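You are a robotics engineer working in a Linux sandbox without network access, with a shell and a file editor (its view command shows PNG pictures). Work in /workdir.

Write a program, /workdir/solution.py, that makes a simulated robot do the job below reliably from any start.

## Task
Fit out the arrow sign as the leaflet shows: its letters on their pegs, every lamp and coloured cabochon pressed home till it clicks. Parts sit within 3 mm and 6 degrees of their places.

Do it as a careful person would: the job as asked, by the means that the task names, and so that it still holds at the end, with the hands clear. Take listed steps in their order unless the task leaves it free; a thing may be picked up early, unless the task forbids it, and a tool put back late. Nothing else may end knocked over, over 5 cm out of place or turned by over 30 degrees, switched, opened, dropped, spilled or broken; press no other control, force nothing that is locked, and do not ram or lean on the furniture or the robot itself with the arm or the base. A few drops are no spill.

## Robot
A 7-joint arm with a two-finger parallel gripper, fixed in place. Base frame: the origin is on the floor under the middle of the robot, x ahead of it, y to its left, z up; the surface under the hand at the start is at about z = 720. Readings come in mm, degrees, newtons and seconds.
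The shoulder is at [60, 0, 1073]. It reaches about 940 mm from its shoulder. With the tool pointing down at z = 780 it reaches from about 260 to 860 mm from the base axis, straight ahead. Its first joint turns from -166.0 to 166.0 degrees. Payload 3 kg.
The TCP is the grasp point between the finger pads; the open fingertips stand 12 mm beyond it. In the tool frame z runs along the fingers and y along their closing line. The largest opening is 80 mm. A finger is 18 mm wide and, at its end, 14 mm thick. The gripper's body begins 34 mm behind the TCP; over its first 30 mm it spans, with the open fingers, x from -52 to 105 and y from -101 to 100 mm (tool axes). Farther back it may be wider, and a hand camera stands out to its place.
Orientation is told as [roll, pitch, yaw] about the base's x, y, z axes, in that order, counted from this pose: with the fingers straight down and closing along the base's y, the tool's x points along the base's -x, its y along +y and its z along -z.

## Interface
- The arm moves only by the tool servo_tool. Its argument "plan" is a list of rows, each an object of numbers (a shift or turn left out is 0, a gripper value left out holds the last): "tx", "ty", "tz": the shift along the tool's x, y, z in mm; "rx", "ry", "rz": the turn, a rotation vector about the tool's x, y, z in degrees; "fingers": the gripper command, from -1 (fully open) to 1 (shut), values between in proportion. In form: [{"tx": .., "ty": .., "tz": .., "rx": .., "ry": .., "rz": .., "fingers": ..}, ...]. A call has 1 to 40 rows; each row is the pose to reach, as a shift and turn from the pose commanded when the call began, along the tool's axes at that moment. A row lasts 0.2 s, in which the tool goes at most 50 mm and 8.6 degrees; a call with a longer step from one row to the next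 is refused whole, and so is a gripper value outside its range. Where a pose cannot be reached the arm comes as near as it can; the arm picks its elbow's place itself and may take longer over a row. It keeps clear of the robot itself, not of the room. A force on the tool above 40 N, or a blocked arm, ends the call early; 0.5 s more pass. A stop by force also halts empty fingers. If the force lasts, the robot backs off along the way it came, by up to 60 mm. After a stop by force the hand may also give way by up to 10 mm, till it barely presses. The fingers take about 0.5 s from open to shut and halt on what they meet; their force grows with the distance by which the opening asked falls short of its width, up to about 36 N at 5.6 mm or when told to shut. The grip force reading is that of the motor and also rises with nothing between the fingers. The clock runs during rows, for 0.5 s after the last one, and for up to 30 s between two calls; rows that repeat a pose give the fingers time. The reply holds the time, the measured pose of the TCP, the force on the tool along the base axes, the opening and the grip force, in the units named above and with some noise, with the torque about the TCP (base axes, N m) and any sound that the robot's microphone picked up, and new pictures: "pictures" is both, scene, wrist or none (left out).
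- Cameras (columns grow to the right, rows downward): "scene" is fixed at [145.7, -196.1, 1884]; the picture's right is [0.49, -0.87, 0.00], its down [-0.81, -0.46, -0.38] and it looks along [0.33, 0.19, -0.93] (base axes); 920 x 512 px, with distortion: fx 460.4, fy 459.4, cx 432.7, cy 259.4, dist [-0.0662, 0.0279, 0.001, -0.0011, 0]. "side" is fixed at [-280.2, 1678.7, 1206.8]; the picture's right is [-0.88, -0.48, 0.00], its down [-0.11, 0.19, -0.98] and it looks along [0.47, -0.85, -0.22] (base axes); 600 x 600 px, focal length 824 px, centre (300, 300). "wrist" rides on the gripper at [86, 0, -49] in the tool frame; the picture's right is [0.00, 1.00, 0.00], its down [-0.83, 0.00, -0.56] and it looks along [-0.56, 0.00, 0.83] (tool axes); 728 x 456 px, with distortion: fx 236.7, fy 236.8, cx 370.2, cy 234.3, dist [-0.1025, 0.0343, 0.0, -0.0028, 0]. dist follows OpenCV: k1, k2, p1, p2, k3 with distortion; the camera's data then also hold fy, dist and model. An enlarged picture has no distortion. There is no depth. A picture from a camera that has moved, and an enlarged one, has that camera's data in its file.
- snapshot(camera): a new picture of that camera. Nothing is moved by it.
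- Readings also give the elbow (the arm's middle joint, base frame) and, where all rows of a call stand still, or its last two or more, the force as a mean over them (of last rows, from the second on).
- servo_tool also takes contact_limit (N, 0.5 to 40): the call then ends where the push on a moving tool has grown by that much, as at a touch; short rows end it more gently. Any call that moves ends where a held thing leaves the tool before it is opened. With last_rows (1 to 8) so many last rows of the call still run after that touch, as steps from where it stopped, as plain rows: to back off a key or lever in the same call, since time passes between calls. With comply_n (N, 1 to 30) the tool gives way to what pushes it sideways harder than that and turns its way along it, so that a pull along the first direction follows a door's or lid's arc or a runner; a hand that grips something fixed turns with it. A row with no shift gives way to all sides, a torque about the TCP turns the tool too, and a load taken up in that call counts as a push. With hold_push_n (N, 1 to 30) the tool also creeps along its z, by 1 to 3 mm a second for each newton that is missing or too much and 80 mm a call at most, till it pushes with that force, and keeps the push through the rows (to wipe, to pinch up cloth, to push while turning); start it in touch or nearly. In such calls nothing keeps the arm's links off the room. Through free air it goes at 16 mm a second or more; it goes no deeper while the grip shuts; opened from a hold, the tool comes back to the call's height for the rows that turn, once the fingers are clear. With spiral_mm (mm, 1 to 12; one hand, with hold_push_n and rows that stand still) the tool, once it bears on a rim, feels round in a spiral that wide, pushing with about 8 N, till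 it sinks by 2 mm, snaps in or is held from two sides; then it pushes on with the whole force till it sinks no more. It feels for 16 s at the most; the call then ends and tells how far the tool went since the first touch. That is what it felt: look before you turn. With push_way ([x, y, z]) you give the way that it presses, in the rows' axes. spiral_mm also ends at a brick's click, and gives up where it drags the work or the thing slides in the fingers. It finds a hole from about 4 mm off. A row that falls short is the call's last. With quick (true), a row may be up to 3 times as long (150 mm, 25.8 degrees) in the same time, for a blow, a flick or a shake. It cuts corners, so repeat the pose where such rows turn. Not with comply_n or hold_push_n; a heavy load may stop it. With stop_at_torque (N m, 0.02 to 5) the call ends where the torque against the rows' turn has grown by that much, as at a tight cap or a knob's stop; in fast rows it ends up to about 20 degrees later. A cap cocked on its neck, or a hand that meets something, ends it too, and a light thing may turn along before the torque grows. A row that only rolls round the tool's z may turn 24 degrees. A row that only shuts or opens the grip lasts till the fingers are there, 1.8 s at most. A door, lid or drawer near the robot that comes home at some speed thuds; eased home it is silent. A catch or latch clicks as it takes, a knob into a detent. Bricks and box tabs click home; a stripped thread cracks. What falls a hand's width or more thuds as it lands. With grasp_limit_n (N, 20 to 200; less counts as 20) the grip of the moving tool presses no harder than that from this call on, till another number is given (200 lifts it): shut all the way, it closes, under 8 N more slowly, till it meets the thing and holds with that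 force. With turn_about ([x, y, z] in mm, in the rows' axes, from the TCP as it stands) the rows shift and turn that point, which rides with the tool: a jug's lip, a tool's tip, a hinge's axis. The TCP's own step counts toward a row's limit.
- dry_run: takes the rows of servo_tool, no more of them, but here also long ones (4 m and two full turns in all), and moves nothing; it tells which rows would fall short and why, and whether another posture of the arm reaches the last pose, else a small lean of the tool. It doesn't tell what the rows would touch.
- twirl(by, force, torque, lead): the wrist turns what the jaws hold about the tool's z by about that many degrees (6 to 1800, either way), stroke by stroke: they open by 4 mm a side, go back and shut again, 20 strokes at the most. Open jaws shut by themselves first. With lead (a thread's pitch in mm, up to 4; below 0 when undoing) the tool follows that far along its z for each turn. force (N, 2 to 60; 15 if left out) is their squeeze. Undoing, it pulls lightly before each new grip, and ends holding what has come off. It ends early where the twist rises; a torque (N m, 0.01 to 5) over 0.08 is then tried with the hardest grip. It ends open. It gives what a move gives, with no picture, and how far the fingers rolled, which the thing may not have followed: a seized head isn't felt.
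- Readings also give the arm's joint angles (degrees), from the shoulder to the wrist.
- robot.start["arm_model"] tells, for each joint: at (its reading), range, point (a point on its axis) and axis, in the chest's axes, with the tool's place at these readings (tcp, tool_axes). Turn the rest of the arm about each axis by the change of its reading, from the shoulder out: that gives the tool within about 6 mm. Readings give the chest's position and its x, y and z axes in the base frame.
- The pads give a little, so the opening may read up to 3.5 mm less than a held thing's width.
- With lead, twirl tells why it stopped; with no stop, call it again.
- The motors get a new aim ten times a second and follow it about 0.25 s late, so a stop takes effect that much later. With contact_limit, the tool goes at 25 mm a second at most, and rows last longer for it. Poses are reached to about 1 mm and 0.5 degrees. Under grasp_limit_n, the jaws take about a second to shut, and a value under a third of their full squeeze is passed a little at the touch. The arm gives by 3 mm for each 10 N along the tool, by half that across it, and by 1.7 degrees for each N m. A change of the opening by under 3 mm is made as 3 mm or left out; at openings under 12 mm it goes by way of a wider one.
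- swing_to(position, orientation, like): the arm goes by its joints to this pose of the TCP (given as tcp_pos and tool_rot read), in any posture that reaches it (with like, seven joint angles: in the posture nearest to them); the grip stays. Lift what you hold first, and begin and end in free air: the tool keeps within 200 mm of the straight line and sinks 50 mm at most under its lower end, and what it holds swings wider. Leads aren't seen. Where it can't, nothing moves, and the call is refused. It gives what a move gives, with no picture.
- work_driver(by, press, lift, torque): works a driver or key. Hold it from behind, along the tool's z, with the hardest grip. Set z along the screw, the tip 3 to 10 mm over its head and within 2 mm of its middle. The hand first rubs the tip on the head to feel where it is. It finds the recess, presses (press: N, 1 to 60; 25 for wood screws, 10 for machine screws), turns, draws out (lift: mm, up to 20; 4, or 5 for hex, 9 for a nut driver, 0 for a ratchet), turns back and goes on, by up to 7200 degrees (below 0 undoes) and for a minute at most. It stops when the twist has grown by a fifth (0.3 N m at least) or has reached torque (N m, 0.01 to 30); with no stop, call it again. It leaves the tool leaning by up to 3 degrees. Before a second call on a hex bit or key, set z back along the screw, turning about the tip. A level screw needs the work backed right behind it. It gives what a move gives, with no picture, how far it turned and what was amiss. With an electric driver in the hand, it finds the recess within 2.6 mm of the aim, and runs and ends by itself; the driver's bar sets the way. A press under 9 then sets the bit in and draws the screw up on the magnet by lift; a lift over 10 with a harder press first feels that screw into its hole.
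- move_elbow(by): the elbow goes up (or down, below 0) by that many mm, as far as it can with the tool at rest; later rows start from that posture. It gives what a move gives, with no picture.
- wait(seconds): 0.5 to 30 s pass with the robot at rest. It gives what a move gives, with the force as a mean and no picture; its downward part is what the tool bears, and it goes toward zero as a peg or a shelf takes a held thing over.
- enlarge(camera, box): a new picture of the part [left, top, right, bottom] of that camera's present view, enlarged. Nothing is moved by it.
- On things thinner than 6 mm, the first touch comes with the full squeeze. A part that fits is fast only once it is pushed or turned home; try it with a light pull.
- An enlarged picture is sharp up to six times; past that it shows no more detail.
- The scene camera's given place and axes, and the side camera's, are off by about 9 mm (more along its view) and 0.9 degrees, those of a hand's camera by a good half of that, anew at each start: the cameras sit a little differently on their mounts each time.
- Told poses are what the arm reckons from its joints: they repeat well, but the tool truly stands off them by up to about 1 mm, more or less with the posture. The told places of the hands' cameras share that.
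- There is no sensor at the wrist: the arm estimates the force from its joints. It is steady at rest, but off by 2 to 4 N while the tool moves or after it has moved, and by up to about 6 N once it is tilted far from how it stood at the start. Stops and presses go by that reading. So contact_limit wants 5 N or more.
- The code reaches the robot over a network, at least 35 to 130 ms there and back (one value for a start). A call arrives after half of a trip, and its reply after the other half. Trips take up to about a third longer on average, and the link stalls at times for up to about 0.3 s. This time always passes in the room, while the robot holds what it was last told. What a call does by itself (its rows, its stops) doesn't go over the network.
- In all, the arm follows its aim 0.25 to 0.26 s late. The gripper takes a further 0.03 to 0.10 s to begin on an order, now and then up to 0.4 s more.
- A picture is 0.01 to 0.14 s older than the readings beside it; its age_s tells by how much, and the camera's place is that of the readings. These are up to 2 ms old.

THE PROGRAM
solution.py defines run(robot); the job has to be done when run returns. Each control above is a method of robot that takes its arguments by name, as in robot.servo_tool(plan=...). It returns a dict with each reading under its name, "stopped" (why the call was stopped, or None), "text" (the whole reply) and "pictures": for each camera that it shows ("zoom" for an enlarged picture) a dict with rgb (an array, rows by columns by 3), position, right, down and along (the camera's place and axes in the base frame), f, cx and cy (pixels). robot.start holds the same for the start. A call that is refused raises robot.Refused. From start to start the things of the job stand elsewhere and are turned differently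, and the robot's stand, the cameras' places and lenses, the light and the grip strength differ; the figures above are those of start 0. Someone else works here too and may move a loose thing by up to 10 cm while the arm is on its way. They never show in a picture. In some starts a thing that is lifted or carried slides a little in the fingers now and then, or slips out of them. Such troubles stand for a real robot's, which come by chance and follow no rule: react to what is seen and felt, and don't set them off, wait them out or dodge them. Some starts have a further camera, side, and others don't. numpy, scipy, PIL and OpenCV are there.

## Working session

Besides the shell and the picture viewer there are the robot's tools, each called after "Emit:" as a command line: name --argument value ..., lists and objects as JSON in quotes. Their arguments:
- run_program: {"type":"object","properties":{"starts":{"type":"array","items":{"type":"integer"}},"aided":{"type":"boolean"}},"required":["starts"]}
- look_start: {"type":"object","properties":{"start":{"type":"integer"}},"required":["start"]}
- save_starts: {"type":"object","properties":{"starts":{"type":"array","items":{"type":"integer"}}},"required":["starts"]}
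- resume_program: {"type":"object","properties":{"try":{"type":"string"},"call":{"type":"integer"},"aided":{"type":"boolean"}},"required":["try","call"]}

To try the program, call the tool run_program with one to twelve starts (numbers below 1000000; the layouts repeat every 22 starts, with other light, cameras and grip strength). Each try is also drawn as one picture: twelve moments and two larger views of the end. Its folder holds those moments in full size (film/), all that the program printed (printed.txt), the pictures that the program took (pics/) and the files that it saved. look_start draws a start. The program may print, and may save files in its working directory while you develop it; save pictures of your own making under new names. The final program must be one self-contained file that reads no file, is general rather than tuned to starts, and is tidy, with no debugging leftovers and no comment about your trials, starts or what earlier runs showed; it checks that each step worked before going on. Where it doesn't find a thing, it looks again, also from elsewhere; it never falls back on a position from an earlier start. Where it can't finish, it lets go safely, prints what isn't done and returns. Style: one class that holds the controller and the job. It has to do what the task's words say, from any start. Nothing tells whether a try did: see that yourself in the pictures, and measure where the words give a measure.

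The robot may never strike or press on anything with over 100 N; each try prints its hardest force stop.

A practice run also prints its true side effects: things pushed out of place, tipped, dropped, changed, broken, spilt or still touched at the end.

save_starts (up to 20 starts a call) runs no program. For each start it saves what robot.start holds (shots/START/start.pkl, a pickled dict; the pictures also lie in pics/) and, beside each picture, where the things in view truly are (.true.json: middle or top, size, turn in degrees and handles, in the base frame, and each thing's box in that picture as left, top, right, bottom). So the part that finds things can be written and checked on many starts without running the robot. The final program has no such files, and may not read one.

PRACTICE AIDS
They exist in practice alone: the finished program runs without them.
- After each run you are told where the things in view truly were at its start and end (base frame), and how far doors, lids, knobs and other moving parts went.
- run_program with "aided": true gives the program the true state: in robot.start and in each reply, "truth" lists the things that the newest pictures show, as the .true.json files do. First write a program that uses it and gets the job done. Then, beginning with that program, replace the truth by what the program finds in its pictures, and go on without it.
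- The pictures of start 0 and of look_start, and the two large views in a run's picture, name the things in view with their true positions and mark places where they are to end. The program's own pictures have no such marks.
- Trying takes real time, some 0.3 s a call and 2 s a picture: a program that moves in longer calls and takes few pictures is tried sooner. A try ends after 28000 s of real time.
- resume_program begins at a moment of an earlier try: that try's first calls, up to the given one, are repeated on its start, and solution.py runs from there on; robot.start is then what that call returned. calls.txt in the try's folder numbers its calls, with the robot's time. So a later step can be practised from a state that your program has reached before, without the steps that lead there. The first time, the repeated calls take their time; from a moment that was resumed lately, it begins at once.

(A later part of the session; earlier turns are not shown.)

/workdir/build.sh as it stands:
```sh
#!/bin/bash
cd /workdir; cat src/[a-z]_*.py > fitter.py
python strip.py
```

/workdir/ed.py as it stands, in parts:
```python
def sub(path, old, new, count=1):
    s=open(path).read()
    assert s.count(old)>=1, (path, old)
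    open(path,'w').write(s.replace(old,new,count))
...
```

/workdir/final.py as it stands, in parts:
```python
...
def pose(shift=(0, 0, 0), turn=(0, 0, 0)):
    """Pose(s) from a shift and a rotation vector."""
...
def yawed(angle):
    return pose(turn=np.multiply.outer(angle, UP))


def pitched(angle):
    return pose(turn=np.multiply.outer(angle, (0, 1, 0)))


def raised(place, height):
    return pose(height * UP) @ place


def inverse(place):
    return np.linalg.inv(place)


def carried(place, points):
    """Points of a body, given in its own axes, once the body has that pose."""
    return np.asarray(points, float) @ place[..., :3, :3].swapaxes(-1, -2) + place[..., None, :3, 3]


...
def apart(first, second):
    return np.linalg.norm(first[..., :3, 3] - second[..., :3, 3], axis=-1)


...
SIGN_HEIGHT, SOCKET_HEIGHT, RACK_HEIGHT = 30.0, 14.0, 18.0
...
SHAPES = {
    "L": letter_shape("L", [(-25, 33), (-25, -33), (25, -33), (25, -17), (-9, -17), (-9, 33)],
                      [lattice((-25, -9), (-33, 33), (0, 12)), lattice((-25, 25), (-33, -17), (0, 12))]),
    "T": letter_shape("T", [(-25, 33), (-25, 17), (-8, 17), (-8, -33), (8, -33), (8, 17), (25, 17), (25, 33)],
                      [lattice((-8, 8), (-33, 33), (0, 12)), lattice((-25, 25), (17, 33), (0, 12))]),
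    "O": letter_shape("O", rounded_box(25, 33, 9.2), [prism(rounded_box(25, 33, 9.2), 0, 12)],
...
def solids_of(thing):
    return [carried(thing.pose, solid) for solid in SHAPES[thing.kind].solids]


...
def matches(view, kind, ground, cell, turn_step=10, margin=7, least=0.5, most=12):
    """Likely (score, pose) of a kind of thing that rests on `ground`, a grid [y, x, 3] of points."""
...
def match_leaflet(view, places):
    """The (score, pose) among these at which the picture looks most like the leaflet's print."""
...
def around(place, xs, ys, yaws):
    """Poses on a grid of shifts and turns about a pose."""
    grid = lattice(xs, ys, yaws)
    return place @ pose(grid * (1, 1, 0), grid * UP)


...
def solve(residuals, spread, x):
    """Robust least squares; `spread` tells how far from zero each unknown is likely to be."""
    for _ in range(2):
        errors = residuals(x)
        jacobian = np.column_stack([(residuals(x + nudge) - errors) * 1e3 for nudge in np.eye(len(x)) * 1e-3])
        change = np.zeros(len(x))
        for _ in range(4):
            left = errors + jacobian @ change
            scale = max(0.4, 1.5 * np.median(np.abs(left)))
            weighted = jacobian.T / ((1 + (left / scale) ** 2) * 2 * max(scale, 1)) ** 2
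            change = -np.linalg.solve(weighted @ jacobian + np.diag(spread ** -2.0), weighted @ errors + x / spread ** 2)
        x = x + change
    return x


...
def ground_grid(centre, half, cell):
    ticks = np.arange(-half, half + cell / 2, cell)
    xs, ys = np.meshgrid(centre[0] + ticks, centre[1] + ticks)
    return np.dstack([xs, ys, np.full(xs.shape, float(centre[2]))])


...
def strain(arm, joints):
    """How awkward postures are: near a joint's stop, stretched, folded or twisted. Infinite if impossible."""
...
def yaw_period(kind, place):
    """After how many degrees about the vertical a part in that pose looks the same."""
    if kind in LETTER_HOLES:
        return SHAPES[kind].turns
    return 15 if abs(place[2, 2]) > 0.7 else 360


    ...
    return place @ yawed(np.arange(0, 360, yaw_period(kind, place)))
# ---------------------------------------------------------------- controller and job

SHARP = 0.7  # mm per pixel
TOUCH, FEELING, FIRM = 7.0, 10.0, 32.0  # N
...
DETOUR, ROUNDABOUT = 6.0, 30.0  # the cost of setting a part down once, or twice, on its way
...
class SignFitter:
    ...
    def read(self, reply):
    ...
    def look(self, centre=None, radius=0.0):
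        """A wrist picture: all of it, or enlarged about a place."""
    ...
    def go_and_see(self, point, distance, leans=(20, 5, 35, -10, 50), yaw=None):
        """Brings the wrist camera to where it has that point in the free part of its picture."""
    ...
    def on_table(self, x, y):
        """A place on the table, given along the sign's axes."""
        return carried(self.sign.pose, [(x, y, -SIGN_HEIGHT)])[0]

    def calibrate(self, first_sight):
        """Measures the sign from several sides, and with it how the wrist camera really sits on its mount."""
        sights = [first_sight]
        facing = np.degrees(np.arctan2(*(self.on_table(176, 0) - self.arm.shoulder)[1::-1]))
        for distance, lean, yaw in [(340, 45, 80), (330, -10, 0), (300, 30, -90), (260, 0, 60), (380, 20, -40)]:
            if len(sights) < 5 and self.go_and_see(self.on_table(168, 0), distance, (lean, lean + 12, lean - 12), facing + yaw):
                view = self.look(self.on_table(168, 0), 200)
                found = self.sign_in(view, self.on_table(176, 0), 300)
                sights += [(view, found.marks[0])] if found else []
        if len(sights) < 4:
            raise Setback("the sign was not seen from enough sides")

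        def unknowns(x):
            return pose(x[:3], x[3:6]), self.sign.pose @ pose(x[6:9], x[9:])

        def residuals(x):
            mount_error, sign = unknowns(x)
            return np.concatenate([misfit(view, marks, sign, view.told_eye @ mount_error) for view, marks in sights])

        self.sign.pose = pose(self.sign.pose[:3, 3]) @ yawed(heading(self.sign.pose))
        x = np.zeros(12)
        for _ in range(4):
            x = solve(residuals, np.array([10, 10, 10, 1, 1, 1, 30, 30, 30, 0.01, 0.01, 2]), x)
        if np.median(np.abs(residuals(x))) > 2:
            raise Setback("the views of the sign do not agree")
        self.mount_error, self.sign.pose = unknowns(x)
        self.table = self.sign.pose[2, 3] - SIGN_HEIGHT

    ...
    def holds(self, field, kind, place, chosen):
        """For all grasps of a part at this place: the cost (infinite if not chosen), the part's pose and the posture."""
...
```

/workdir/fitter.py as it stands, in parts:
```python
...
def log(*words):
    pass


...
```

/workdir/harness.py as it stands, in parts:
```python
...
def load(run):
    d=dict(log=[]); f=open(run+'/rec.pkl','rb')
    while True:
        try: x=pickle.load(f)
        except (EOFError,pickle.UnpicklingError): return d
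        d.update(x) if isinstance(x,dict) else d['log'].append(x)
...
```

```bash
cd /workdir && sed -n 1000,1453p final.py
```

```text
    def is_missing(self, kind):
        return len(self.loose(kind)) < len(self.open_seats(kind))

    def is_raised(self, part):
        return middle_of(part)[2] > self.table + SIGN_HEIGHT

    def fixtures(self):
        return [solid for thing in (self.sign, self.rack) if thing for solid in solids_of(thing)]

    def fittings(self, kind=None):
        """The solids of the seated parts that could be mistaken for this kind."""
        return [solid for part in self.parts if part.seat and (kind not in COLOURS or part.kind == kind)
                for solid in solids_of(part)]

    def look_over(self, place, distance, radius=None):
        """Looks down on a place and notes what lies about it."""
        if self.go_and_see(place, distance):
            view = self.look(place, radius) if radius else self.look()
            if not self.rack:
                self.note_rack(view, place)
            self.scan(view, np.r_[place[:2], self.table], 1.3 * radius if radius else 0.9 * distance)

    def sharpen(self):
        """Looks closely at each loose part that is only roughly known, and forgets those that are not there."""
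        while part := next((part for part in self.parts if part.blur > SHARP), None):
            for distance, radius in [(210, 115), (150, 75)]:
                if part.blur > SHARP:
                    part.blur = np.inf
                    self.look_over(middle_of(part), distance, radius)
            if part.blur > SHARP:
                self.parts = [other for other in self.parts if other is not part]
                if self.is_missing(part.kind):
                    self.inspect(part)

    def inspect(self, hint):
        """Looks from three sides for a part that may be propped up or tilted, and notes it if it is there."""
        middle, views = middle_of(hint), []
        for yaw in (0, 120, 240):
            if self.go_and_see(middle, 190, (0, -10, 10, 40, 50), yaw):
                views.append(behind(self.look(middle, 75), self.fittings(hint.kind) + solids_of(self.leaflet)))
        if len(views) > 1:
            found = fit_propped(views, hint.kind, hint.pose)
            if found.agrees > 0.55 and found.visible > 0.35:
                self.note_part(Record(kind=hint.kind, pose=found.pose, seat=None, score=2, blur=0))

    def search(self, kinds, places):
        """Looks over these places, and all others while a part is missing; last it follows up the hints."""
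        self.hints = []
        for place in places:
            self.look_over(place, 280, 190)
        self.sharpen()
        for x, y in SURVEY:
            if any(map(self.is_missing, kinds)):
                self.look_over(self.on_table(x, y), 380)
                self.sharpen()
        tried = []
        for hint in sorted(self.hints, key=lambda part: -part.score):
            known = [part for part in tried + self.parts if part.kind == hint.kind]
            if hint.kind in kinds and self.is_missing(hint.kind) and len(tried) < 6 and not is_near(hint, known):
                tried.append(hint)
                self.inspect(hint)

    def prepare(self):
        self.slide(max(0, self.table + 340 - self.tool[2, 3]) * UP, opening=FULLY_OPEN)
        view, marks = self.find_sign()
        if not self.note_leaflet(view):
            self.find_leaflet()
        self.calibrate((view, marks))
        view.eye = view.told_eye @ self.mount_error
        if not self.note_leaflet(view):
            self.find_leaflet()
        self.note_rack(view, self.on_table(0, 0))
        self.lay_out_seats()
        for x, y in SURVEY:
            self.look_over(self.on_table(x, y), 380)
        things = np.vstack([solid for thing in [self.sign, self.leaflet] + self.parts for solid in solids_of(thing)])
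        self.tabletop = cv2.convexHull(things[:, :2].astype(np.float32))

    # ------------------------------------------------------------ planning

    def lay_out_seats(self):
        places = [(kind, (x, 0, 0)) for x, kind in LETTERS.items()]
        places += [("lamp", (*socket, SOCKET_HEIGHT)) for socket in SOCKETS]
        places += [(colour, (*socket, 0.5)) for socket, colour in SOCKETS.items()]
        self.seats = [Record(kind=kind, pose=self.sign.pose @ pose(place), filled=False, setbacks=0, suspect=False) for kind, place in places]

    def holds(self, field, kind, place, chosen):
        """For all grasps of a part at this place: the cost (infinite if not chosen), the part's pose and the posture."""
        grasps, alikes = GRASPS[kind], look_alikes(kind, place)
        tools = alikes[:, None] @ grasps.tools
        leaning = lean_cost(kind, tools)
        tried = chosen & np.isfinite(leaning)
        costs, joints = np.full(tried.shape, np.inf), np.zeros(tried.shape + (7,))
        openings = np.broadcast_to(grasps.openings, tried.shape)
        costs[tried], joints[tried] = rate(self.arm, field, tools[tried], openings[tried], HOVER)
        costs += leaning + grasps.doubts / 2 + self.shunning(tools)
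        best = costs.argmin(0), np.arange(costs.shape[1])
        return Record(costs=costs[best], poses=alikes[best[0]], joints=joints[best])

    def free_places(self, field, kind):
        """For each way a part can rest, poses for setting it down where the table is bare and easy to reach."""
        points = lattice(np.arange(-700, 900, 25), np.arange(-800, 900, 25), (self.table,))
        inside = np.array([cv2.pointPolygonTest(self.tabletop, point, True) > 35 for point in points[:, :2].tolist()])
        room = level_distances(field, carried(field.to_frame, points))[:, 0]
        merit = np.minimum(room, 100) - np.abs(np.linalg.norm((points - self.arm.shoulder)[:, :2], axis=1) - 520) / 6
        spots = []
        for index in np.argsort(-merit):
            if inside[index] and room[index] > 48 and all(np.linalg.norm(points[index] - spot) > 120 for spot in spots):
                spots.append(points[index])
        return [[pose(spot) @ yawed(angle) @ rest for spot in spots[:3] for angle in range(0, yaw_period(kind, rest), 30)]
                for rest in SHAPES[kind].rests]

    def plan(self, seat, parts, only_aside=False):
        """The cheapest way to bring one of these parts to the seat, or else to a place from which that is easy."""
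        kind, field = seat.kind, self.field(without=parts[0] if len(parts) == 1 else None)
        at_seat = self.holds(field, kind, seat.pose, GRASPS[kind].exact)
        seatable = np.isfinite(at_seat.costs)

        def way(part, start, end, extra, seat=None):
            grasp = np.argmin(start.costs + end.costs)
            return Record(cost=start.costs[grasp] + end.costs[grasp] + extra, kind=kind, part=part, grasp=grasp, seat=seat,
                          start=Record(pose=start.poses[grasp], joints=start.joints[grasp]),
                          end=Record(pose=end.poses[grasp], joints=end.joints[grasp]))

        ways = [way(part, self.holds(self.field(without=part), kind, part.pose, seatable), at_seat, 0, seat)
                for part in parts if not only_aside]
        if not any(direct.cost < at_seat.costs.min() + DETOUR for direct in ways):
            onward = []
            for places in self.free_places(field, kind):
                costs = [min((self.holds(field, kind, place, seatable).costs + at_seat.costs).min(), ROUNDABOUT) for place in places]
                onward += sorted(zip(costs, places), key=lambda entry: entry[0])[:12]
            for part in parts:
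                start = self.holds(self.field(without=part), kind, part.pose, True)
                for cost, place in onward:
                    hope = start.costs + lean_cost(kind, place @ GRASPS[kind].tools)
                    end = self.holds(field, kind, place, hope < min(hope.min() + 3, np.sort(hope)[60]))
                    ways.append(way(part, start, end, cost + DETOUR / 2))
        cheapest = min(ways, key=lambda option: option.cost, default=None)
        return cheapest if cheapest and np.isfinite(cheapest.cost) else None

    def next_way(self, seat):
        """What to move next for a seat: a part that lies on the sign, else any, else one that hems them in."""
        parts = self.loose(seat.kind)
        tries = [(seat, [part]) for part in parts if self.is_raised(part)] + [(seat, parts)]
        tries += [(other_seat, [other], True) for kind in GRASPS if kind != seat.kind for other in self.loose(kind)
                  for other_seat in self.open_seats(kind)[:1] if is_near(other, parts, 80)]
        return next(filter(None, itertools.starmap(self.plan, tries)), None) if parts else None

    # ------------------------------------------------------------ handling

    def lower(self, height, pace):
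        """Goes straight down till the tool is at that height, but no farther than to a touch."""
        return self.slide((height - self.tool[2, 3]) * UP, pace=pace, contact_limit=TOUCH)

    def ease_off(self, idle_force):
        for _ in range(3):
            if self.force[2] - idle_force > 4:
                self.slide((self.force[2] - idle_force - 1) / STIFFNESS * UP, pace=4)

    def push_home(self, idle_force):
        """Pushes down bit by bit till the part has clicked and bears on its seat, or the push is firm."""
        for _ in range(12):
            push = self.force[2] - idle_force
            if push > (FEELING if self.clicked else FIRM):
                break
            self.slide(-np.clip((FIRM - push) / 8, 1, 3) * UP, pace=1.5)

    def let_go(self, place):
        held, self.held = self.held, None
        self.grip(held.opening)
        self.parts.append(Record(kind=held.kind, pose=place, seat=None, score=1, blur=np.inf))
        self.withdraw()

    def confirm(self, part):
        """Checks from the hover pose that a part still lies where it did, unless it is out of sight from here."""
        view = behind(self.look(middle_of(part), 60), self.fittings(part.kind))
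        for sight in (view, behind(view, self.fixtures())):
            found = fit([sight], part.kind, part.pose, RESTING, (2.5, 1.5))
            if found.agrees > 0.6 and found.visible > 0.6:
                part.pose = found.pose
                return
        if found.agrees < 0.45 and found.visible > 0.3:
            part.blur = np.inf
            raise Setback(f"the {NAMES[part.kind]} is not where it was")

    def pick_up(self, way):
        part, grasps = way.part, GRASPS[way.part.kind]
        grasp, width, opening = grasps.tools[way.grasp], grasps.widths[way.grasp], grasps.openings[way.grasp]
        self.attempted, self.source = way.start.pose @ grasp, middle_of(part)
        self.travel(way.start.joints)
        self.confirm(part)
        alikes = look_alikes(part.kind, part.pose)
        target = alikes[twist(alikes, way.start.pose).argmin()] @ grasp
        field = self.field(without=part)
        if (apart(target, self.attempted) > 8 or twist(target, self.attempted) > 12 or part.kind != way.kind
                or finger_room(field, target, opening) < 0.6 or sphere_room(field, target, HAND_SPHERES) < 1.5):
            raise Setback(f"the {NAMES[part.kind]} needs another grasp")
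        self.move(raised(target, 42), opening=opening)
        self.settle((0, 0, 0), raised(target, 42)[:3, 3], 0.4)
        if self.lower(target[2, 3] + 4.5, pace=5):
            self.lower(target[2, 3], pace=1.5)
        part.blur = np.inf
        error = step_between(target, self.tool)[0]
        if np.linalg.norm(error) > 3:
            raise Setback("the fingers met something")
        self.grip(0)
        if not (-5 < self.width - width < 2 if grasps.exact[way.grasp] else 6 < self.width < opening - 1):
            self.grip(opening)
            raise Setback(f"the {NAMES[part.kind]} was not caught")
        self.parts = [other for other in self.parts if other is not part]
        self.held = Record(kind=part.kind, pose=pose(-error * (1, 0, 1)) @ inverse(grasp), grasp=way.grasp,
                           opening=opening)
        self.slide(12 * UP, pace=6)
        self.slide((HOVER - 12) * UP, pace=20)

    def set_down(self, end):
        """Lays the held part on the table."""
        target = end.pose @ GRASPS[self.held.kind].tools[self.held.grasp]
        self.attempted = target
        self.travel(end.joints)
        self.slide((target[2, 3] + 25 - self.tool[2, 3]) * UP, pace=15, contact_limit=TOUCH)
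        self.lower(target[2, 3], pace=2.5)
        self.let_go(end.pose)

    def set_aside(self):
        field, kind, grasp = self.field(), self.held.kind, self.held.grasp
        chosen = np.arange(len(GRASPS[kind].tools)) == grasp
        options = [self.holds(field, kind, place, chosen) for place in sum(self.free_places(field, kind), [])]
        best = min(options, key=lambda option: option.costs[grasp], default=None)
        if not best or np.isinf(best.costs[grasp]):
            raise Setback(f"there is no place for the {NAMES[kind]}")
        self.set_down(Record(pose=best.poses[grasp], joints=best.joints[grasp]))

    def aim(self, place):
        """Sees the held part and the sign in one picture, and gives the tool's pose for the part to be at its place."""
        held = self.held
        view = self.look(self.tool[:3, 3], 70)
        if held.kind != "lamp":
            fits = [fit([view], held.kind, self.tool @ pose(slid) @ held.pose, IN_HAND, (6, 4, 2.5, 1.5), self.tool)
                    for slid in (SLIDES if held.kind in COLOURS else SLIDES[:2])]
            found = fits[0] if fits[0].agrees > 0.6 else best_of(fits)
            if found.agrees > 0.42:
                held.pose = inverse(self.tool) @ found.pose
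        view = behind(view, self.fittings() + solids_of(Record(kind=held.kind, pose=self.tool @ held.pose)))
        sign = fit([view], "sign", self.sign.pose, NEARLY_KNOWN, (2.5, 1.5), pivot=pose(place[:3, 3]))
        if sign.agrees > 0.6:
            seen = sign.pose @ inverse(self.sign.pose) @ place
            place = seen
        return place @ inverse(held.pose)

    def line_up(self, place, height):
        """Brings the held part exactly over its place, and gives the tool's pose for the part to be there."""
        home = place @ inverse(self.held.pose)
        self.slide((home[2, 3] + height - self.tool[2, 3]) * UP, pace=12, contact_limit=TOUCH)
        for _ in range(3):
            home = self.aim(place)
            shift, turn = step_between(self.tool, raised(home, height))
            if np.linalg.norm(turn) > 0.8:
                self.shift(shift, turn, pace=10, contact_limit=TOUCH)
            self.settle(self.held.pose[:3, 3], raised(home @ self.held.pose, height)[:3, 3], 0.25)
            if np.linalg.norm(shift) < 3 and np.linalg.norm(turn) < 3:
                break
        return home

    def feel_for_hole(self, reach):
        """Bears lightly on the rim and circles till the held part sinks in."""
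        down = -UP @ self.tool[:3, :3]
        self.call("servo_tool", plan=[{}] * 3, hold_push_n=FEELING, spiral_mm=reach, push_way=down.tolist())

    def put_in(self, way):
        """Takes the held part to its seat, lowers it in and pushes it home."""
        seat, (entry, height) = way.seat, ENTRIES[way.kind]
        self.attempted = way.end.pose @ GRASPS[way.kind].tools[way.grasp]
        self.clicked, seat.suspect = False, True
        self.travel(way.end.joints)
        for reach in (4, 7):
            home = self.line_up(way.end.pose, height)
            if height > entry + 15:
                self.lower(home[2, 3] + entry + 6, pace=5)
                self.settle((0, 0, 0), home[:3, 3] + (entry + 6) * UP, 0.3)
            idle_force = self.force[2]
            self.lower(home[2, 3] - 0.5, pace=1.5)
            if entry - 7 < self.tool[2, 3] - home[2, 3] < entry + 9:
                self.feel_for_hole(reach)
            if self.clicked or self.tool[2, 3] - home[2, 3] < entry - 5:
                break
            self.slide((home[2, 3] + height - self.tool[2, 3]) * UP, pace=10)
        else:
            seat.suspect = False
            raise Setback(f"the {NAMES[way.kind]} does not go in")
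        if way.kind not in LETTER_HOLES:
            self.push_home(idle_force)
        self.ease_off(idle_force)
        self.let_go(seat.pose)

    def touch(self, thing, opening, leans, onward=(0, 0, 0)):
        """Lowers the fingertips on to a thing, with room to go on from there. Gives the force felt before the touch."""
        grid, top, field = lattice(range(0, 360, 15), leans, (0,)), top_of(thing), self.field(without=thing)
        tools = pose(top) @ yawed(grid[:, 0]) @ POINTING_DOWN @ pitched(grid[:, 1]) @ pose((0, 0, -12))
        costs, joints = rate(self.arm, field, tools, opening, HOVER)
        costs += rate(self.arm, field, pose(onward) @ tools, opening, HOVER)[0] + self.shunning(tools)
        best = np.argmin(costs + np.abs(grid[:, 1]) / 5 + np.abs(np.nan_to_num(joints) - self.joints).max(1) / 200)
        if np.isinf(costs[best]):
            raise Setback(f"the top of the {NAMES[thing.kind]} is out of reach")
        self.attempted = tools[best]
        self.travel(joints[best])
        self.move(raised(tools[best], 22), opening=opening)
        self.settle((0, 0, 12), top + 22 * UP, 0.4)
        idle_force = self.force[2]
        self.lower(tools[best, 2, 3] - 2, pace=2)
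        if self.tool[2, 3] - tools[best, 2, 3] > 8:
            raise Setback("the fingers met something")
        return idle_force

    def withdraw(self):
        self.slide(HOVER * UP)
        self.grip(FULLY_OPEN)

    def press(self, seat):
        """Presses a part home with the tips of the shut fingers."""
        self.push_home(self.touch(seat, 0, (0, -10, 10)))
        self.withdraw()

    def dislodge(self, part):
        """Drags a part that offers no grip towards open ground, under the fingertips."""
        middle = middle_of(part)
        paths = carried(yawed(np.arange(0, 360, 10)), lattice((10, 20, 30, 45, 60), (0,), (0,)))
        room = clearance(self.field(without=part), middle + paths).sum(1)
        drag = paths[np.argmax(room - np.linalg.norm(middle + paths[:, -1] - self.on_table(176, 0), axis=1) / 30), -1]
        self.touch(part, 12, (0, -15, 15, 30, 45), drag)
        start = self.tool
        self.slide(drag, pace=4, contact_limit=FEELING)
        part.pose, part.blur = pose((self.tool - start)[:3, 3]) @ part.pose, np.inf
        self.slide(6 * UP, pace=2)
        self.withdraw()

    def sits(self, seat):
        """Whether the right part is seen on that seat, from here or else from other sides."""
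        middle = middle_of(seat)
        others = [solid for part in self.parts if part.seat and np.linalg.norm((part.pose - seat.pose)[:2, 3]) > 20
                  for solid in solids_of(part)]
        sockets = [carried(self.sign.pose, solid) for solid in SHAPES["sign"].sockets]
        for yaw in (None, 0, 120, 240):
            if yaw is None or self.go_and_see(middle, 190, (-10, 0, 45), yaw):
                view = behind(self.look(middle, 55), others + sockets)
                found = fit([view], seat.kind, seat.pose, ON_SEAT, (4, 2.5, 1.5))
                if found.agrees > 0.55 and found.visible > 0.2 and apart(found.pose, seat.pose) < 3:
                    return True
        return False

    # ------------------------------------------------------------ the job

    def note_filled(self, seat):
        seat.filled, seat.suspect = True, False
        self.parts = [part for part in self.parts if part.seat or not is_near(part, [seat], 10)]
        self.parts.append(Record(kind=seat.kind, pose=seat.pose, seat=seat, score=1, blur=0))

    def finish(self, seat):
        """Sees whether a part has come to its seat, and presses it home if it has yet to click."""
        seat.suspect = False
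        if self.sits(seat):
            if seat.kind not in LETTER_HOLES and not self.clicked:
                self.press(seat)
            if seat.kind in LETTER_HOLES or self.clicked:
                self.note_filled(seat)

    def fill(self, seat):
        """One move towards filling a seat."""
        self.sharpen()
        way, parts = self.next_way(seat), self.loose(seat.kind)
        if not way:
            if parts:
                self.dislodge(parts[int(seat.setbacks) % len(parts)])
            raise Setback(f"no {NAMES[seat.kind]} is within reach")
        self.pick_up(way)
        if not way.seat:
            seat.setbacks += 0.5
            self.set_down(way.end)
            return
        self.put_in(way)
        if self.clicked and seat.kind not in LETTER_HOLES:
            self.note_filled(seat)
        else:
            self.finish(seat)
        if not seat.filled:
            raise Setback(f"the {NAMES[seat.kind]} is not home")

    def free_hand(self):
        """Lifts the hand clear of the work and lays down what it holds."""
        if self.tool[2, 3] < self.table + 140:
            self.slide((self.table + 140 - self.tool[2, 3]) * UP, pace=20)
        if self.held:
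            self.set_aside()
        self.grip(FULLY_OPEN)

    def recover(self, kinds):
        """Frees the hand after a setback and looks at what has become of the parts."""
        places = [np.r_[self.tool[:2, 3], self.table]]
        if self.source is not None and np.linalg.norm(self.source - self.tool[:3, 3]) > 200:
            places.append(self.source)
        if self.attempted is not None:
            self.shunned.append(self.attempted)
        self.attempted = None
        self.free_hand()
        for seat in self.seats:
            if seat.suspect:
                self.finish(seat)
        for part in [part for part in self.parts if np.isinf(part.blur)]:
            self.inspect(part)
        self.search(kinds, places)

    def complete(self, kinds):
        """One step of the leaflet. A seat that gives trouble waits for the others."""
        upset = False
        while seats := [seat for seat in self.seats if seat.kind in kinds and not seat.filled]:
            seat = min(seats, key=lambda entry: int(entry.setbacks))
            if seat.setbacks >= PATIENCE:
                raise Setback(f"a {NAMES[seat.kind]} could not be fitted")
            try:
                if upset:
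                    self.recover(kinds)
                else:
                    self.fill(seat)
                upset = False
            except self.mishaps as mishap:
                print(f"Setback: {mishap}.")
                seat.setbacks += 1
                upset = True

    def stand_clear(self):
        try:
            self.free_hand()
        except self.mishaps:
            if self.held:
                self.lower(self.table + 15, pace=5)
                self.let_go(self.tool @ self.held.pose)
        if self.sign:
            self.go_and_see(self.on_table(176, 0), 350)

    def work(self):
        try:
            self.prepare()
            for kinds in STEPS:
                self.complete(kinds)
            print("The sign is fitted out.")
        except self.mishaps as mishap:
            undone = [NAMES[seat.kind] for seat in self.seats if not seat.filled] or ["all parts"]
            print(f"Stopping because {mishap}. Not fitted: {', '.join(undone)}.")
        finally:
            self.stand_clear()


def run(robot):
    SignFitter(robot).work()
```

```bash
cd /workdir && cat t_drops.py | head -40; python t_drops.py 025 2>&1 | tail -90
```

```text
import glob,sys,re
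# one line a drop: kind, where let go, and what followed till that kind was next seated
for f in sorted(glob.glob(f'runs/{sys.argv[1]}_*/log.txt')):
    s=f.split('start')[1].split('/')[0]; out=[]
    for l in open(f):
        w=l.split(); n=w[0]
        if w[1]=='DROP': out.append(f' | {n}{w[2][0]}')
        elif w[1]=='inspected': out.append(f'i{w[3][1:]}')
        elif w[1]=='SETBACK' and 'injected' not in l: out.append({'within':'R','where':'W','another':'G','met':'M','caught':'C','go in':'X','its seat':'S','left':'SLIP','free way':'F','astray':'A','no place':'P'}.get(next((k for k in ('within','where','another','met','caught','go in','its seat','left','free way','astray','no place') if k in l),''),'?'))
        elif w[1]=='GAVE': out.append(f'GAVEUP{n}'+l.split(None,3)[3].strip().replace(' ',''))
    print(s,' '.join(out))
100  | 56L i.83  | 580y i.88  | 629y W i.69 SLIP SLIP  | 806g
101 C i.0  | 112T  | 138O  | 228l  | 255l  | 587r i.94  | 632r i.82 G  | 830y i.78  | 878y  | 994g  | 1021g
102  | 67L  | 93O C i.03  | 621r i.9  | 723y  | 752y  | 791y i.8  | 939g i.88  | 989g i.68
103  | 151l i.84  | 272l C i.0  | 635r i.9  | 728y  | 754y  | 920g R R R R R GAVEUP1020green[]
104  | 92O  | 186l  | 535r  | 663y  | 691y  | 718y i.77  | 853g
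105  | 69L  | 137O i.98  | 512r i.65  | 558r  | 661y i.64 W i.79 i.66 R R R R R GAVEUP870yellow[]  | 882g
106  | 87O i.67  | 565r  | 595y  | 622y i.62  | 673y i.65  | 835g
107  | 84O i.96  | 577y i.7  | 655y  | 787g  | 815g R R R R R GAVEUP953green[]
108 C i.45 SLIP  | 487r i.97  | 537r i.93  | 584r W i.79 SLIP  | 860g W i.24 i.24 SLIP i.88
109  | 115T i.85 M i.89  | 309l M i.75 C i.0 SLIP  | 652r  | 698r  | 878y  | 905y  | 933y  | 1074g i.78
```

```bash
cd /workdir && cat ed.py strip.py && for f in src/*.py; do awk -v f=$f 'length>120{print f":"FNR": "$0}' $f; done; grep -n "seen = sign.pose" -B3 -A6 src/g_handle.py; grep -n "self.upset" src/*.py; grep -n "log(" src/*.py | wc -l; python -m pyflakes final.py 2>&1 | head
```

```text
def sub(path, old, new, count=1):
    s=open(path).read()
    assert s.count(old)>=1, (path, old)
    open(path,'w').write(s.replace(old,new,count))
def between(path,a,b,new):
    s=open(path).read(); i=s.index(a); j=s.index(b,i) if b else len(s)
    open(path,'w').write(s[:i]+new+s[j:])
A,B,C,D,E,F,G,Z=[f'/workdir/src/{n}.py' for n in ('a_geometry','b_kit','c_vision','d_arm','e_job','f_plan','g_handle','z_run')]
import ast
s=open('/workdir/fitter.py').read(); L=s.split('\n'); kill=set()
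for n in ast.walk(ast.parse(s)):
    if isinstance(n,ast.Expr) and isinstance(n.value,ast.Call) and getattr(n.value.func,'id','')=='log': kill|=set(range(n.lineno-1,n.end_lineno))
    if isinstance(n,ast.FunctionDef) and n.name=='log': kill|=set(range(n.lineno-1,n.end_lineno+2))
out='\n'.join(l for i,l in enumerate(L) if i not in kill); ast.parse(out)
open('/workdir/final.py','w').write(out)
src/c_vision.py:141:         first = cv2.convexHull(pixels.astype(np.float32), returnPoints=False)[:, 0] if is_hull else np.arange(len(points))
src/c_vision.py:185:             change = -np.linalg.solve(weighted @ jacobian + np.diag(spread ** -2.0), weighted @ errors + x / spread ** 2)
src/c_vision.py:249:         best.pose = pose(best.pose[:3, 3]) @ yawed(np.degrees(np.arctan2(y, x))) @ pitched(np.degrees(np.arccos(np.clip(z, -1, 1))))
src/d_arm.py:128:     candidates = np.flatnonzero((tools[:, 2, 2] < -0.35) & (np.linalg.norm(tools[:, :3, 3] - arm.shoulder, axis=1) < 970))
src/d_arm.py:137:         effort = np.maximum(strain(arm, low), strain(arm, high)) + (np.nan_to_num(high - low)[..., 2:] ** 2).sum(-1) / 4000
src/e_job.py:58:         plan = [dict(zip(("tx", "ty", "tz", "rx", "ry", "rz"), (np.r_[shift, turn] * (row + 1) / rows).tolist()), **fingers)
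src/e_job.py:105:         lifts = [np.array([0, -back, 0, fold, 0, 0, 0], float) for back in (0, 8, 16, 28, 42) for fold in (0, -12, 15, -28, 35)]
src/e_job.py:216:             if len(sights) < 5 and self.go_and_see(self.on_table(168, 0), distance, (lean, lean + 12, lean - 12), facing + yaw):
src/e_job.py:239:         log("calibrated", x[:6].round(1), self.sign.pose[:3, 3].round(1), round(heading(self.sign.pose), 1), len(sights))
src/e_job.py:242:         places = around(raised(self.sign.pose, -SIGN_HEIGHT), range(-200, 560, 12), range(150, 480, 10), range(-30, 31, 5))
src/e_job.py:257:         for _, place in matches(view, "rack", ground_grid(centre, 400, 4), 4, turn_step=5, margin=15, least=0.7, most=2):
src/e_job.py:268:         supports = [carried(self.sign.pose, solid) for solid in SHAPES["sign"].board] + (solids_of(self.rack) if self.rack else [])
src/e_job.py:346:                 (inverse(self.sign.pose) @ found.pose)[:3, 3].round(1), (inverse(self.sign.pose) @ found.pose)[:3, 2].round(2))
src/f_plan.py:8:         self.seats = [Record(kind=kind, pose=self.sign.pose @ pose(place), filled=False, setbacks=0, suspect=False) for kind, place in places]
src/f_plan.py:11:         """For all grasps of a part at this place: the cost (infinite if not chosen), the part's pose and the posture."""
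src/f_plan.py:33:         return [[pose(spot) @ yawed(angle) @ rest for spot in spots[:3] for angle in range(0, yaw_period(kind, rest), 30)]
src/f_plan.py:44:             return Record(cost=start.costs[grasp] + end.costs[grasp] + extra, kind=kind, part=part, grasp=grasp, seat=seat,
src/f_plan.py:53:                 costs = [min((self.holds(field, kind, place, seatable).costs + at_seat.costs).min(), ROUNDABOUT) for place in places]
src/g_handle.py:50:         log("  seen", *np.round(step_between(self.attempted, target), 1), "room", finger_room(field, target, opening).round(1))
src/g_handle.py:100:             log("  in hand", round(found.agrees, 2), *np.round(step_between(np.eye(4), inverse(self.tool) @ found.pose @ inverse(held.pose)), 1))
src/g_handle.py:212:                 log("  sits", round(found.agrees, 2), round(found.visible, 2), *np.round(step_between(seat.pose, found.pose), 1))
src/g_handle.py:241:         log(way.kind, (inverse(self.sign.pose) @ seat.pose)[:2, 3].round(), "from", (inverse(self.sign.pose) @ way.part.pose)[:2, 3].round(),
src/g_handle.py:243:             [round(float(np.degrees(np.arctan2(T[2, 0], -T[2, 2])))) for T in (e.pose @ GRASPS[way.kind].tools[way.grasp] for e in (way.start, way.end))])
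103-        view = behind(view, self.fittings() + solids_of(Record(kind=held.kind, pose=self.tool @ held.pose)))
104-        sign = fit([view], "sign", self.sign.pose, NEARLY_KNOWN, (2.5, 1.5), pivot=pose(place[:3, 3]))
105-        if sign.agrees > 0.6:
106:            seen = sign.pose @ inverse(self.sign.pose) @ place
107-            log("  sign", round(sign.agrees, 2), len(sign.marks), (seen - place)[:3, 3].round(1))
108-            place = seen
109-        return place @ inverse(held.pose)
110-
111-    def line_up(self, place, height):
112-        """Brings the held part exactly over its place, and gives the tool's pose for the part to be there."""
src/e_job.py:33:        self.upset = False
23
python3.13: No module named pyflakes
```

```bash
cd /workdir && ls shots | head -50 | tr '\n' ' '; python - <<'E'
import json,glob,collections
c=collections.Counter()
for f in sorted(glob.glob('shots/*/pics/*scene*.true.json')):
    d=json.load(open(f))
    th=d if isinstance(d,list) else d.get('things',d)
    names=tuple(sorted(collections.Counter(t['name'].rstrip('0123456789 ') for t in th).keys()))
    c[names]+=1
for k,v in c.items(): print(v,k)
E
```

```text
0 1 10 11 12 13 14 15 16 17 18 19 2 20 21 22 23 24 25 26 27 28 29 3 30 31 32 33 34 35 36 37 38 39 4 5 6 7 8 9 40 ('angled letter', 'cabochon', 'crossed letter', 'plug-in lamp', 'round letter')
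```

```bash
cd /workdir && python - <<'E'
from ed import *
sub(C,'''        first = cv2.convexHull(pixels.astype(np.float32), returnPoints=False)[:, 0] if is_hull else np.arange(len(points))
''','''        first = np.arange(len(points))
        if is_hull:
            first = cv2.convexHull(pixels.astype(np.float32), returnPoints=False)[:, 0]
''')
sub(C,'''            change = -np.linalg.solve(weighted @ jacobian + np.diag(spread ** -2.0), weighted @ errors + x / spread ** 2)
''','''            change = -np.linalg.solve(weighted @ jacobian + np.diag(prior), weighted @ errors + prior * x)
''')
sub(C,'''each unknown is likely to be."""
''','''each unknown is likely to be."""
    prior = spread ** -2.0
''')
sub(C,'''        best.pose = pose(best.pose[:3, 3]) @ yawed(np.degrees(np.arctan2(y, x))) @ pitched(np.degrees(np.arccos(np.clip(z, -1, 1))))
''','''        bearing, tilt = np.degrees([np.arctan2(y, x), np.arccos(np.clip(z, -1, 1))])
        best.pose = pose(best.pose[:3, 3]) @ yawed(bearing) @ pitched(tilt)
''')
sub(D,'''    candidates = np.flatnonzero((tools[:, 2, 2] < -0.35) & (np.linalg.norm(tools[:, :3, 3] - arm.shoulder, axis=1) < 970))
''','''    candidates = np.flatnonzero((tools[:, 2, 2] < -0.35) & (apart(tools, pose(arm.shoulder)) < 970))
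''')
sub(D,'''        effort = np.maximum(strain(arm, low), strain(arm, high)) + (np.nan_to_num(high - low)[..., 2:] ** 2).sum(-1) / 4000
''','''        effort = np.maximum(strain(arm, low), strain(arm, high))
        effort += (np.nan_to_num(high - low)[..., 2:] ** 2).sum(-1) / 4000
''')
sub(E,'''        plan = [dict(zip(("tx", "ty", "tz", "rx", "ry", "rz"), (np.r_[shift, turn] * (row + 1) / rows).tolist()), **fingers)
                for row in range(rows)]
''','''        steps = np.outer(np.arange(1, rows + 1) / rows, np.r_[shift, turn]).tolist()
        plan = [dict(zip(("tx", "ty", "tz", "rx", "ry", "rz"), step), **fingers) for step in steps]
''')
sub(E,'''        lifts = [np.array([0, -back, 0, fold, 0, 0, 0], float) for back in (0, 8, 16, 28, 42) for fold in (0, -12, 15, -28, 35)]
''','''        lifts = [np.array([0, -back, 0, fold, 0, 0, 0], float)
                 for back in (0, 8, 16, 28, 42) for fold in (0, -12, 15, -28, 35)]
''')
sub(E,'''        sights = [first_sight]
''','''        sights, middle = [first_sight], self.on_table(168, 0)
''')
sub(E,'''self.go_and_see(self.on_table(168, 0), distance, (lean, lean + 12, lean - 12), facing + yaw):
                view = self.look(self.on_table(168, 0), 200)
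''','''self.go_and_see(middle, distance, (lean, lean + 12, lean - 12), facing + yaw):
                view = self.look(middle, 200)
''')
sub(E,'''        places = around(raised(self.sign.pose, -SIGN_HEIGHT), range(-200, 560, 12), range(150, 480, 10), range(-30, 31, 5))
        place = match_leaflet(view, places)[1]
''','''        ground = raised(self.sign.pose, -SIGN_HEIGHT)
        place = match_leaflet(view, around(ground, range(-200, 560, 12), range(150, 480, 10), range(-30, 31, 5)))[1]
''')
sub(E,'''        for _, place in matches(view, "rack", ground_grid(centre, 400, 4), 4, turn_step=5, margin=15, least=0.7, most=2):
''','''        ground = ground_grid(centre, 400, 4)
        for _, place in matches(view, "rack", ground, 4, turn_step=5, margin=15, least=0.7, most=2):
''')
sub(E,'''        supports = [carried(self.sign.pose, solid) for solid in SHAPES["sign"].board] + (solids_of(self.rack) if self.rack else [])
''','''        supports = [carried(self.sign.pose, solid) for solid in SHAPES["sign"].board]
        supports += solids_of(self.rack) if self.rack else []
''')
sub(E,'''        self.upset = False
''','')
sub(F,'''filled=False, setbacks=0, suspect=False) for kind, place in places]''','''filled=False, setbacks=0, suspect=False)
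                      for kind, place in places]''')
sub(F,'''"""For all grasps of a part at this place: the cost (infinite if not chosen), the part's pose and the posture."""''','''"""For each grasp of a part at this place: the cost (infinite if not chosen), the part's pose, the posture."""''')
sub(F,'''        return [[pose(spot) @ yawed(angle) @ rest for spot in spots[:3] for angle in range(0, yaw_period(kind, rest), 30)]
''','''        return [[pose(spot) @ yawed(angle) @ rest
                 for spot in spots[:3] for angle in range(0, yaw_period(kind, rest), 30)]
''')
sub(F,'''            return Record(cost=start.costs[grasp] + end.costs[grasp] + extra, kind=kind, part=part, grasp=grasp, seat=seat,
                          start=''','''            return Record(kind=kind, part=part, grasp=grasp, seat=seat,
                          cost=start.costs[grasp] + end.costs[grasp] + extra,
                          start=''')
sub(F,'''                costs = [min((self.holds(field, kind, place, seatable).costs + at_seat.costs).min(), ROUNDABOUT) for place in places]
''','''                costs = [min((self.holds(field, kind, place, seatable).costs + at_seat.costs).min(), ROUNDABOUT)
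                         for place in places]
''')
sub(G,'''            seen = sign.pose @ inverse(self.sign.pose) @ place
            log("  sign", round(sign.agrees, 2), len(sign.marks), (seen - place)[:3, 3].round(1))
            place = seen
''','''            log("  sign", round(sign.agrees, 2), len(sign.marks), (sign.pose @ inverse(self.sign.pose) @ place - place)[:3, 3].round(1))
            place = sign.pose @ inverse(self.sign.pose) @ place
''')
sub(E,'''# ---------------------------------------------------------------- controller and job''','''

# ---------------------------------------------------------------- controller and job''')
E
./build.sh; awk 'length>120{print FILENAME": "FNR": "$0}' final.py; grep -n -B4 "controller and job" final.py; python - <<'E'
import ast,collections,re
s=open('/workdir/final.py').read(); t=ast.parse(s)
names=[n.name for n in ast.walk(t) if isinstance(n,ast.FunctionDef)]
names+=[x.id for n in t.body if isinstance(n,ast.Assign) for tg in n.targets for x in ast.walk(tg) if isinstance(x,ast.Name)]
for n in names:
    if len(re.findall(r'\b'+n+r'\b',s))<2: print('unused',n)
for a in set(re.findall(r'self\.(\w+)',s)):
    if len(re.findall(r'self\.'+a+r'\b',s))<2 and a not in names: print('attr once',a)
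E
cat t_leaf.py | head -30; cat dev_full.py
```

```text
707-    """The poses that cannot be told from this one."""
708-    return place @ yawed(np.arange(0, 360, yaw_period(kind, place)))
709-
710-
711:# ---------------------------------------------------------------- controller and job
unused run
unused __init__
from t_sign import *
D=pickle.load(open('signs.pkl','rb'))
ims=[];acc=[];z=[]
for i in range(40):
    s=pickle.load(open(f'shots/{i}/start.pkl','rb')); p=undist(s['pictures']['scene']); v=view_of(p); v.eye=D[i]['eye']; S=D[i]['S']
    t0=time.time()
    sc,L=match_leaflet(v,around(S@pose((0,0,-30)),range(-150,500,14),range(150,480,12),range(-30,31,5)))
    sc2,L=match_leaflet(v,around(L,range(-15,16,3),range(-15,16,3),range(-6,7)))
    SHAPES['leaflet'].edges=[(np.array([(-210,0,0),(210,0,0),(210,125.5,269.2),(-210,125.5,269.2)]),False,'white')]
    f=fit(v,'leaflet',L,[10,10,3,5,.01,3],[12,8,4,3],axes=L)
    a,b=step_between(S,L); a2,b2=step_between(L,f.pose)
    print(i,round(sc,2),round(sc2,2),a.round(),b[2].round(),'%.1fs'%(time.time()-t0),round(f.agrees,2),a2.round(1),b2.round(1))
    D[i]['leaf']=L
    a,b=np.meshgrid(np.arange(-240,240,1.5),np.arange(330,-30,-1.5)); t=np.radians(65)
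    P=np.dstack([a,b*np.cos(t),b*np.sin(t)])
    ims.append(sample(p['rgb'],project(v,carried(L,P.reshape(-1,3)).reshape(P.shape))[0],outside=0)[...,::-1].copy())
    a,b=np.meshgrid(np.arange(95,210,.4),np.arange(110,25,-.4)); P=np.dstack([a,b*np.cos(t),b*np.sin(t)])
    z.append(sample(p['rgb'],project(v,carried(L,P.reshape(-1,3)).reshape(P.shape))[0],outside=0)[...,::-1].copy())
pickle.dump(D,open('signs.pkl','wb'))
m=cv2.resize(np.median(ims,0).astype(np.uint8),None,fx=3,fy=3,interpolation=cv2.INTER_CUBIC)
for sp,br in zip(SHAPES['leaflet'].spots,SHAPES['leaflet'].brightness):
    cv2.circle(m,(int((sp[0]+240)*2),int((330-np.hypot(sp[1],sp[2]))*2)),3,(0,int(255*br),255),-1)
cv2.imwrite('v/b.png',m)
mont([cv2.convertScaleAbs(a,alpha=1.6) for a in z],'v/a.png',7,1,labels=list(range(40)))
import sys,time,traceback,resource
sys.path.insert(0,'/workdir')
from harness import Rec
import fitter, numpy as np
def run(robot):
    f=open('log.txt','w'); r=Rec(robot)
    fitter.log=lambda *a:print(r.n,*a,file=f,flush=True)
    t=time.time(); j=fitter.SignFitter(r)
    try: j.work()
    except Exception: print(traceback.format_exc()[-400:])
    finally: r.save(state=dict(sign=j.sign,rack=j.rack,leaflet=j.leaflet,parts=j.parts,mount=j.mount_error))
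    print('filled',sum(s.filled for s in j.seats),'real %.0f cpu %.0f mem %.0f'%(time.time()-t,time.process_time(),resource.getrusage(0).ru_maxrss/1e3))
```

```bash
cd /workdir && ls shots/0 shots/0/pics; ls runs | tail -14; ls runs/025_start100 | head; ls runs/025_start100/pics | head -12
```

```text
shots/0:
pics
start.pkl

shots/0/pics:
000_scene.json
000_scene.png
000_scene.true.json
000_side.json
000_side.png
000_side.true.json
000_wrist.json
000_wrist.png
000_wrist.true.json
023_start97
023_start98
023_start99
024_start98
025_start100
025_start101
025_start102
025_start103
025_start104
025_start105
025_start106
025_start107
025_start108
025_start109
calls.txt
film
film.png
log.txt
pics
printed.txt
rec.pkl
solution.py
000_scene.json
000_scene.png
000_side.json
000_side.png
000_wrist.json
000_wrist.png
002_zoom.json
002_zoom.png
004_zoom.json
004_zoom.png
007_zoom.json
007_zoom.png
```

```bash
cd /workdir && cp final.py solution.py && python -c "import solution; print(solution.run)" && md5sum solution.py && cp -r src src_v3
```

```text
<function run at 0x7f6326e54ea0>
d76f11443caa8824bb7f5b78f4610c43  solution.py
```

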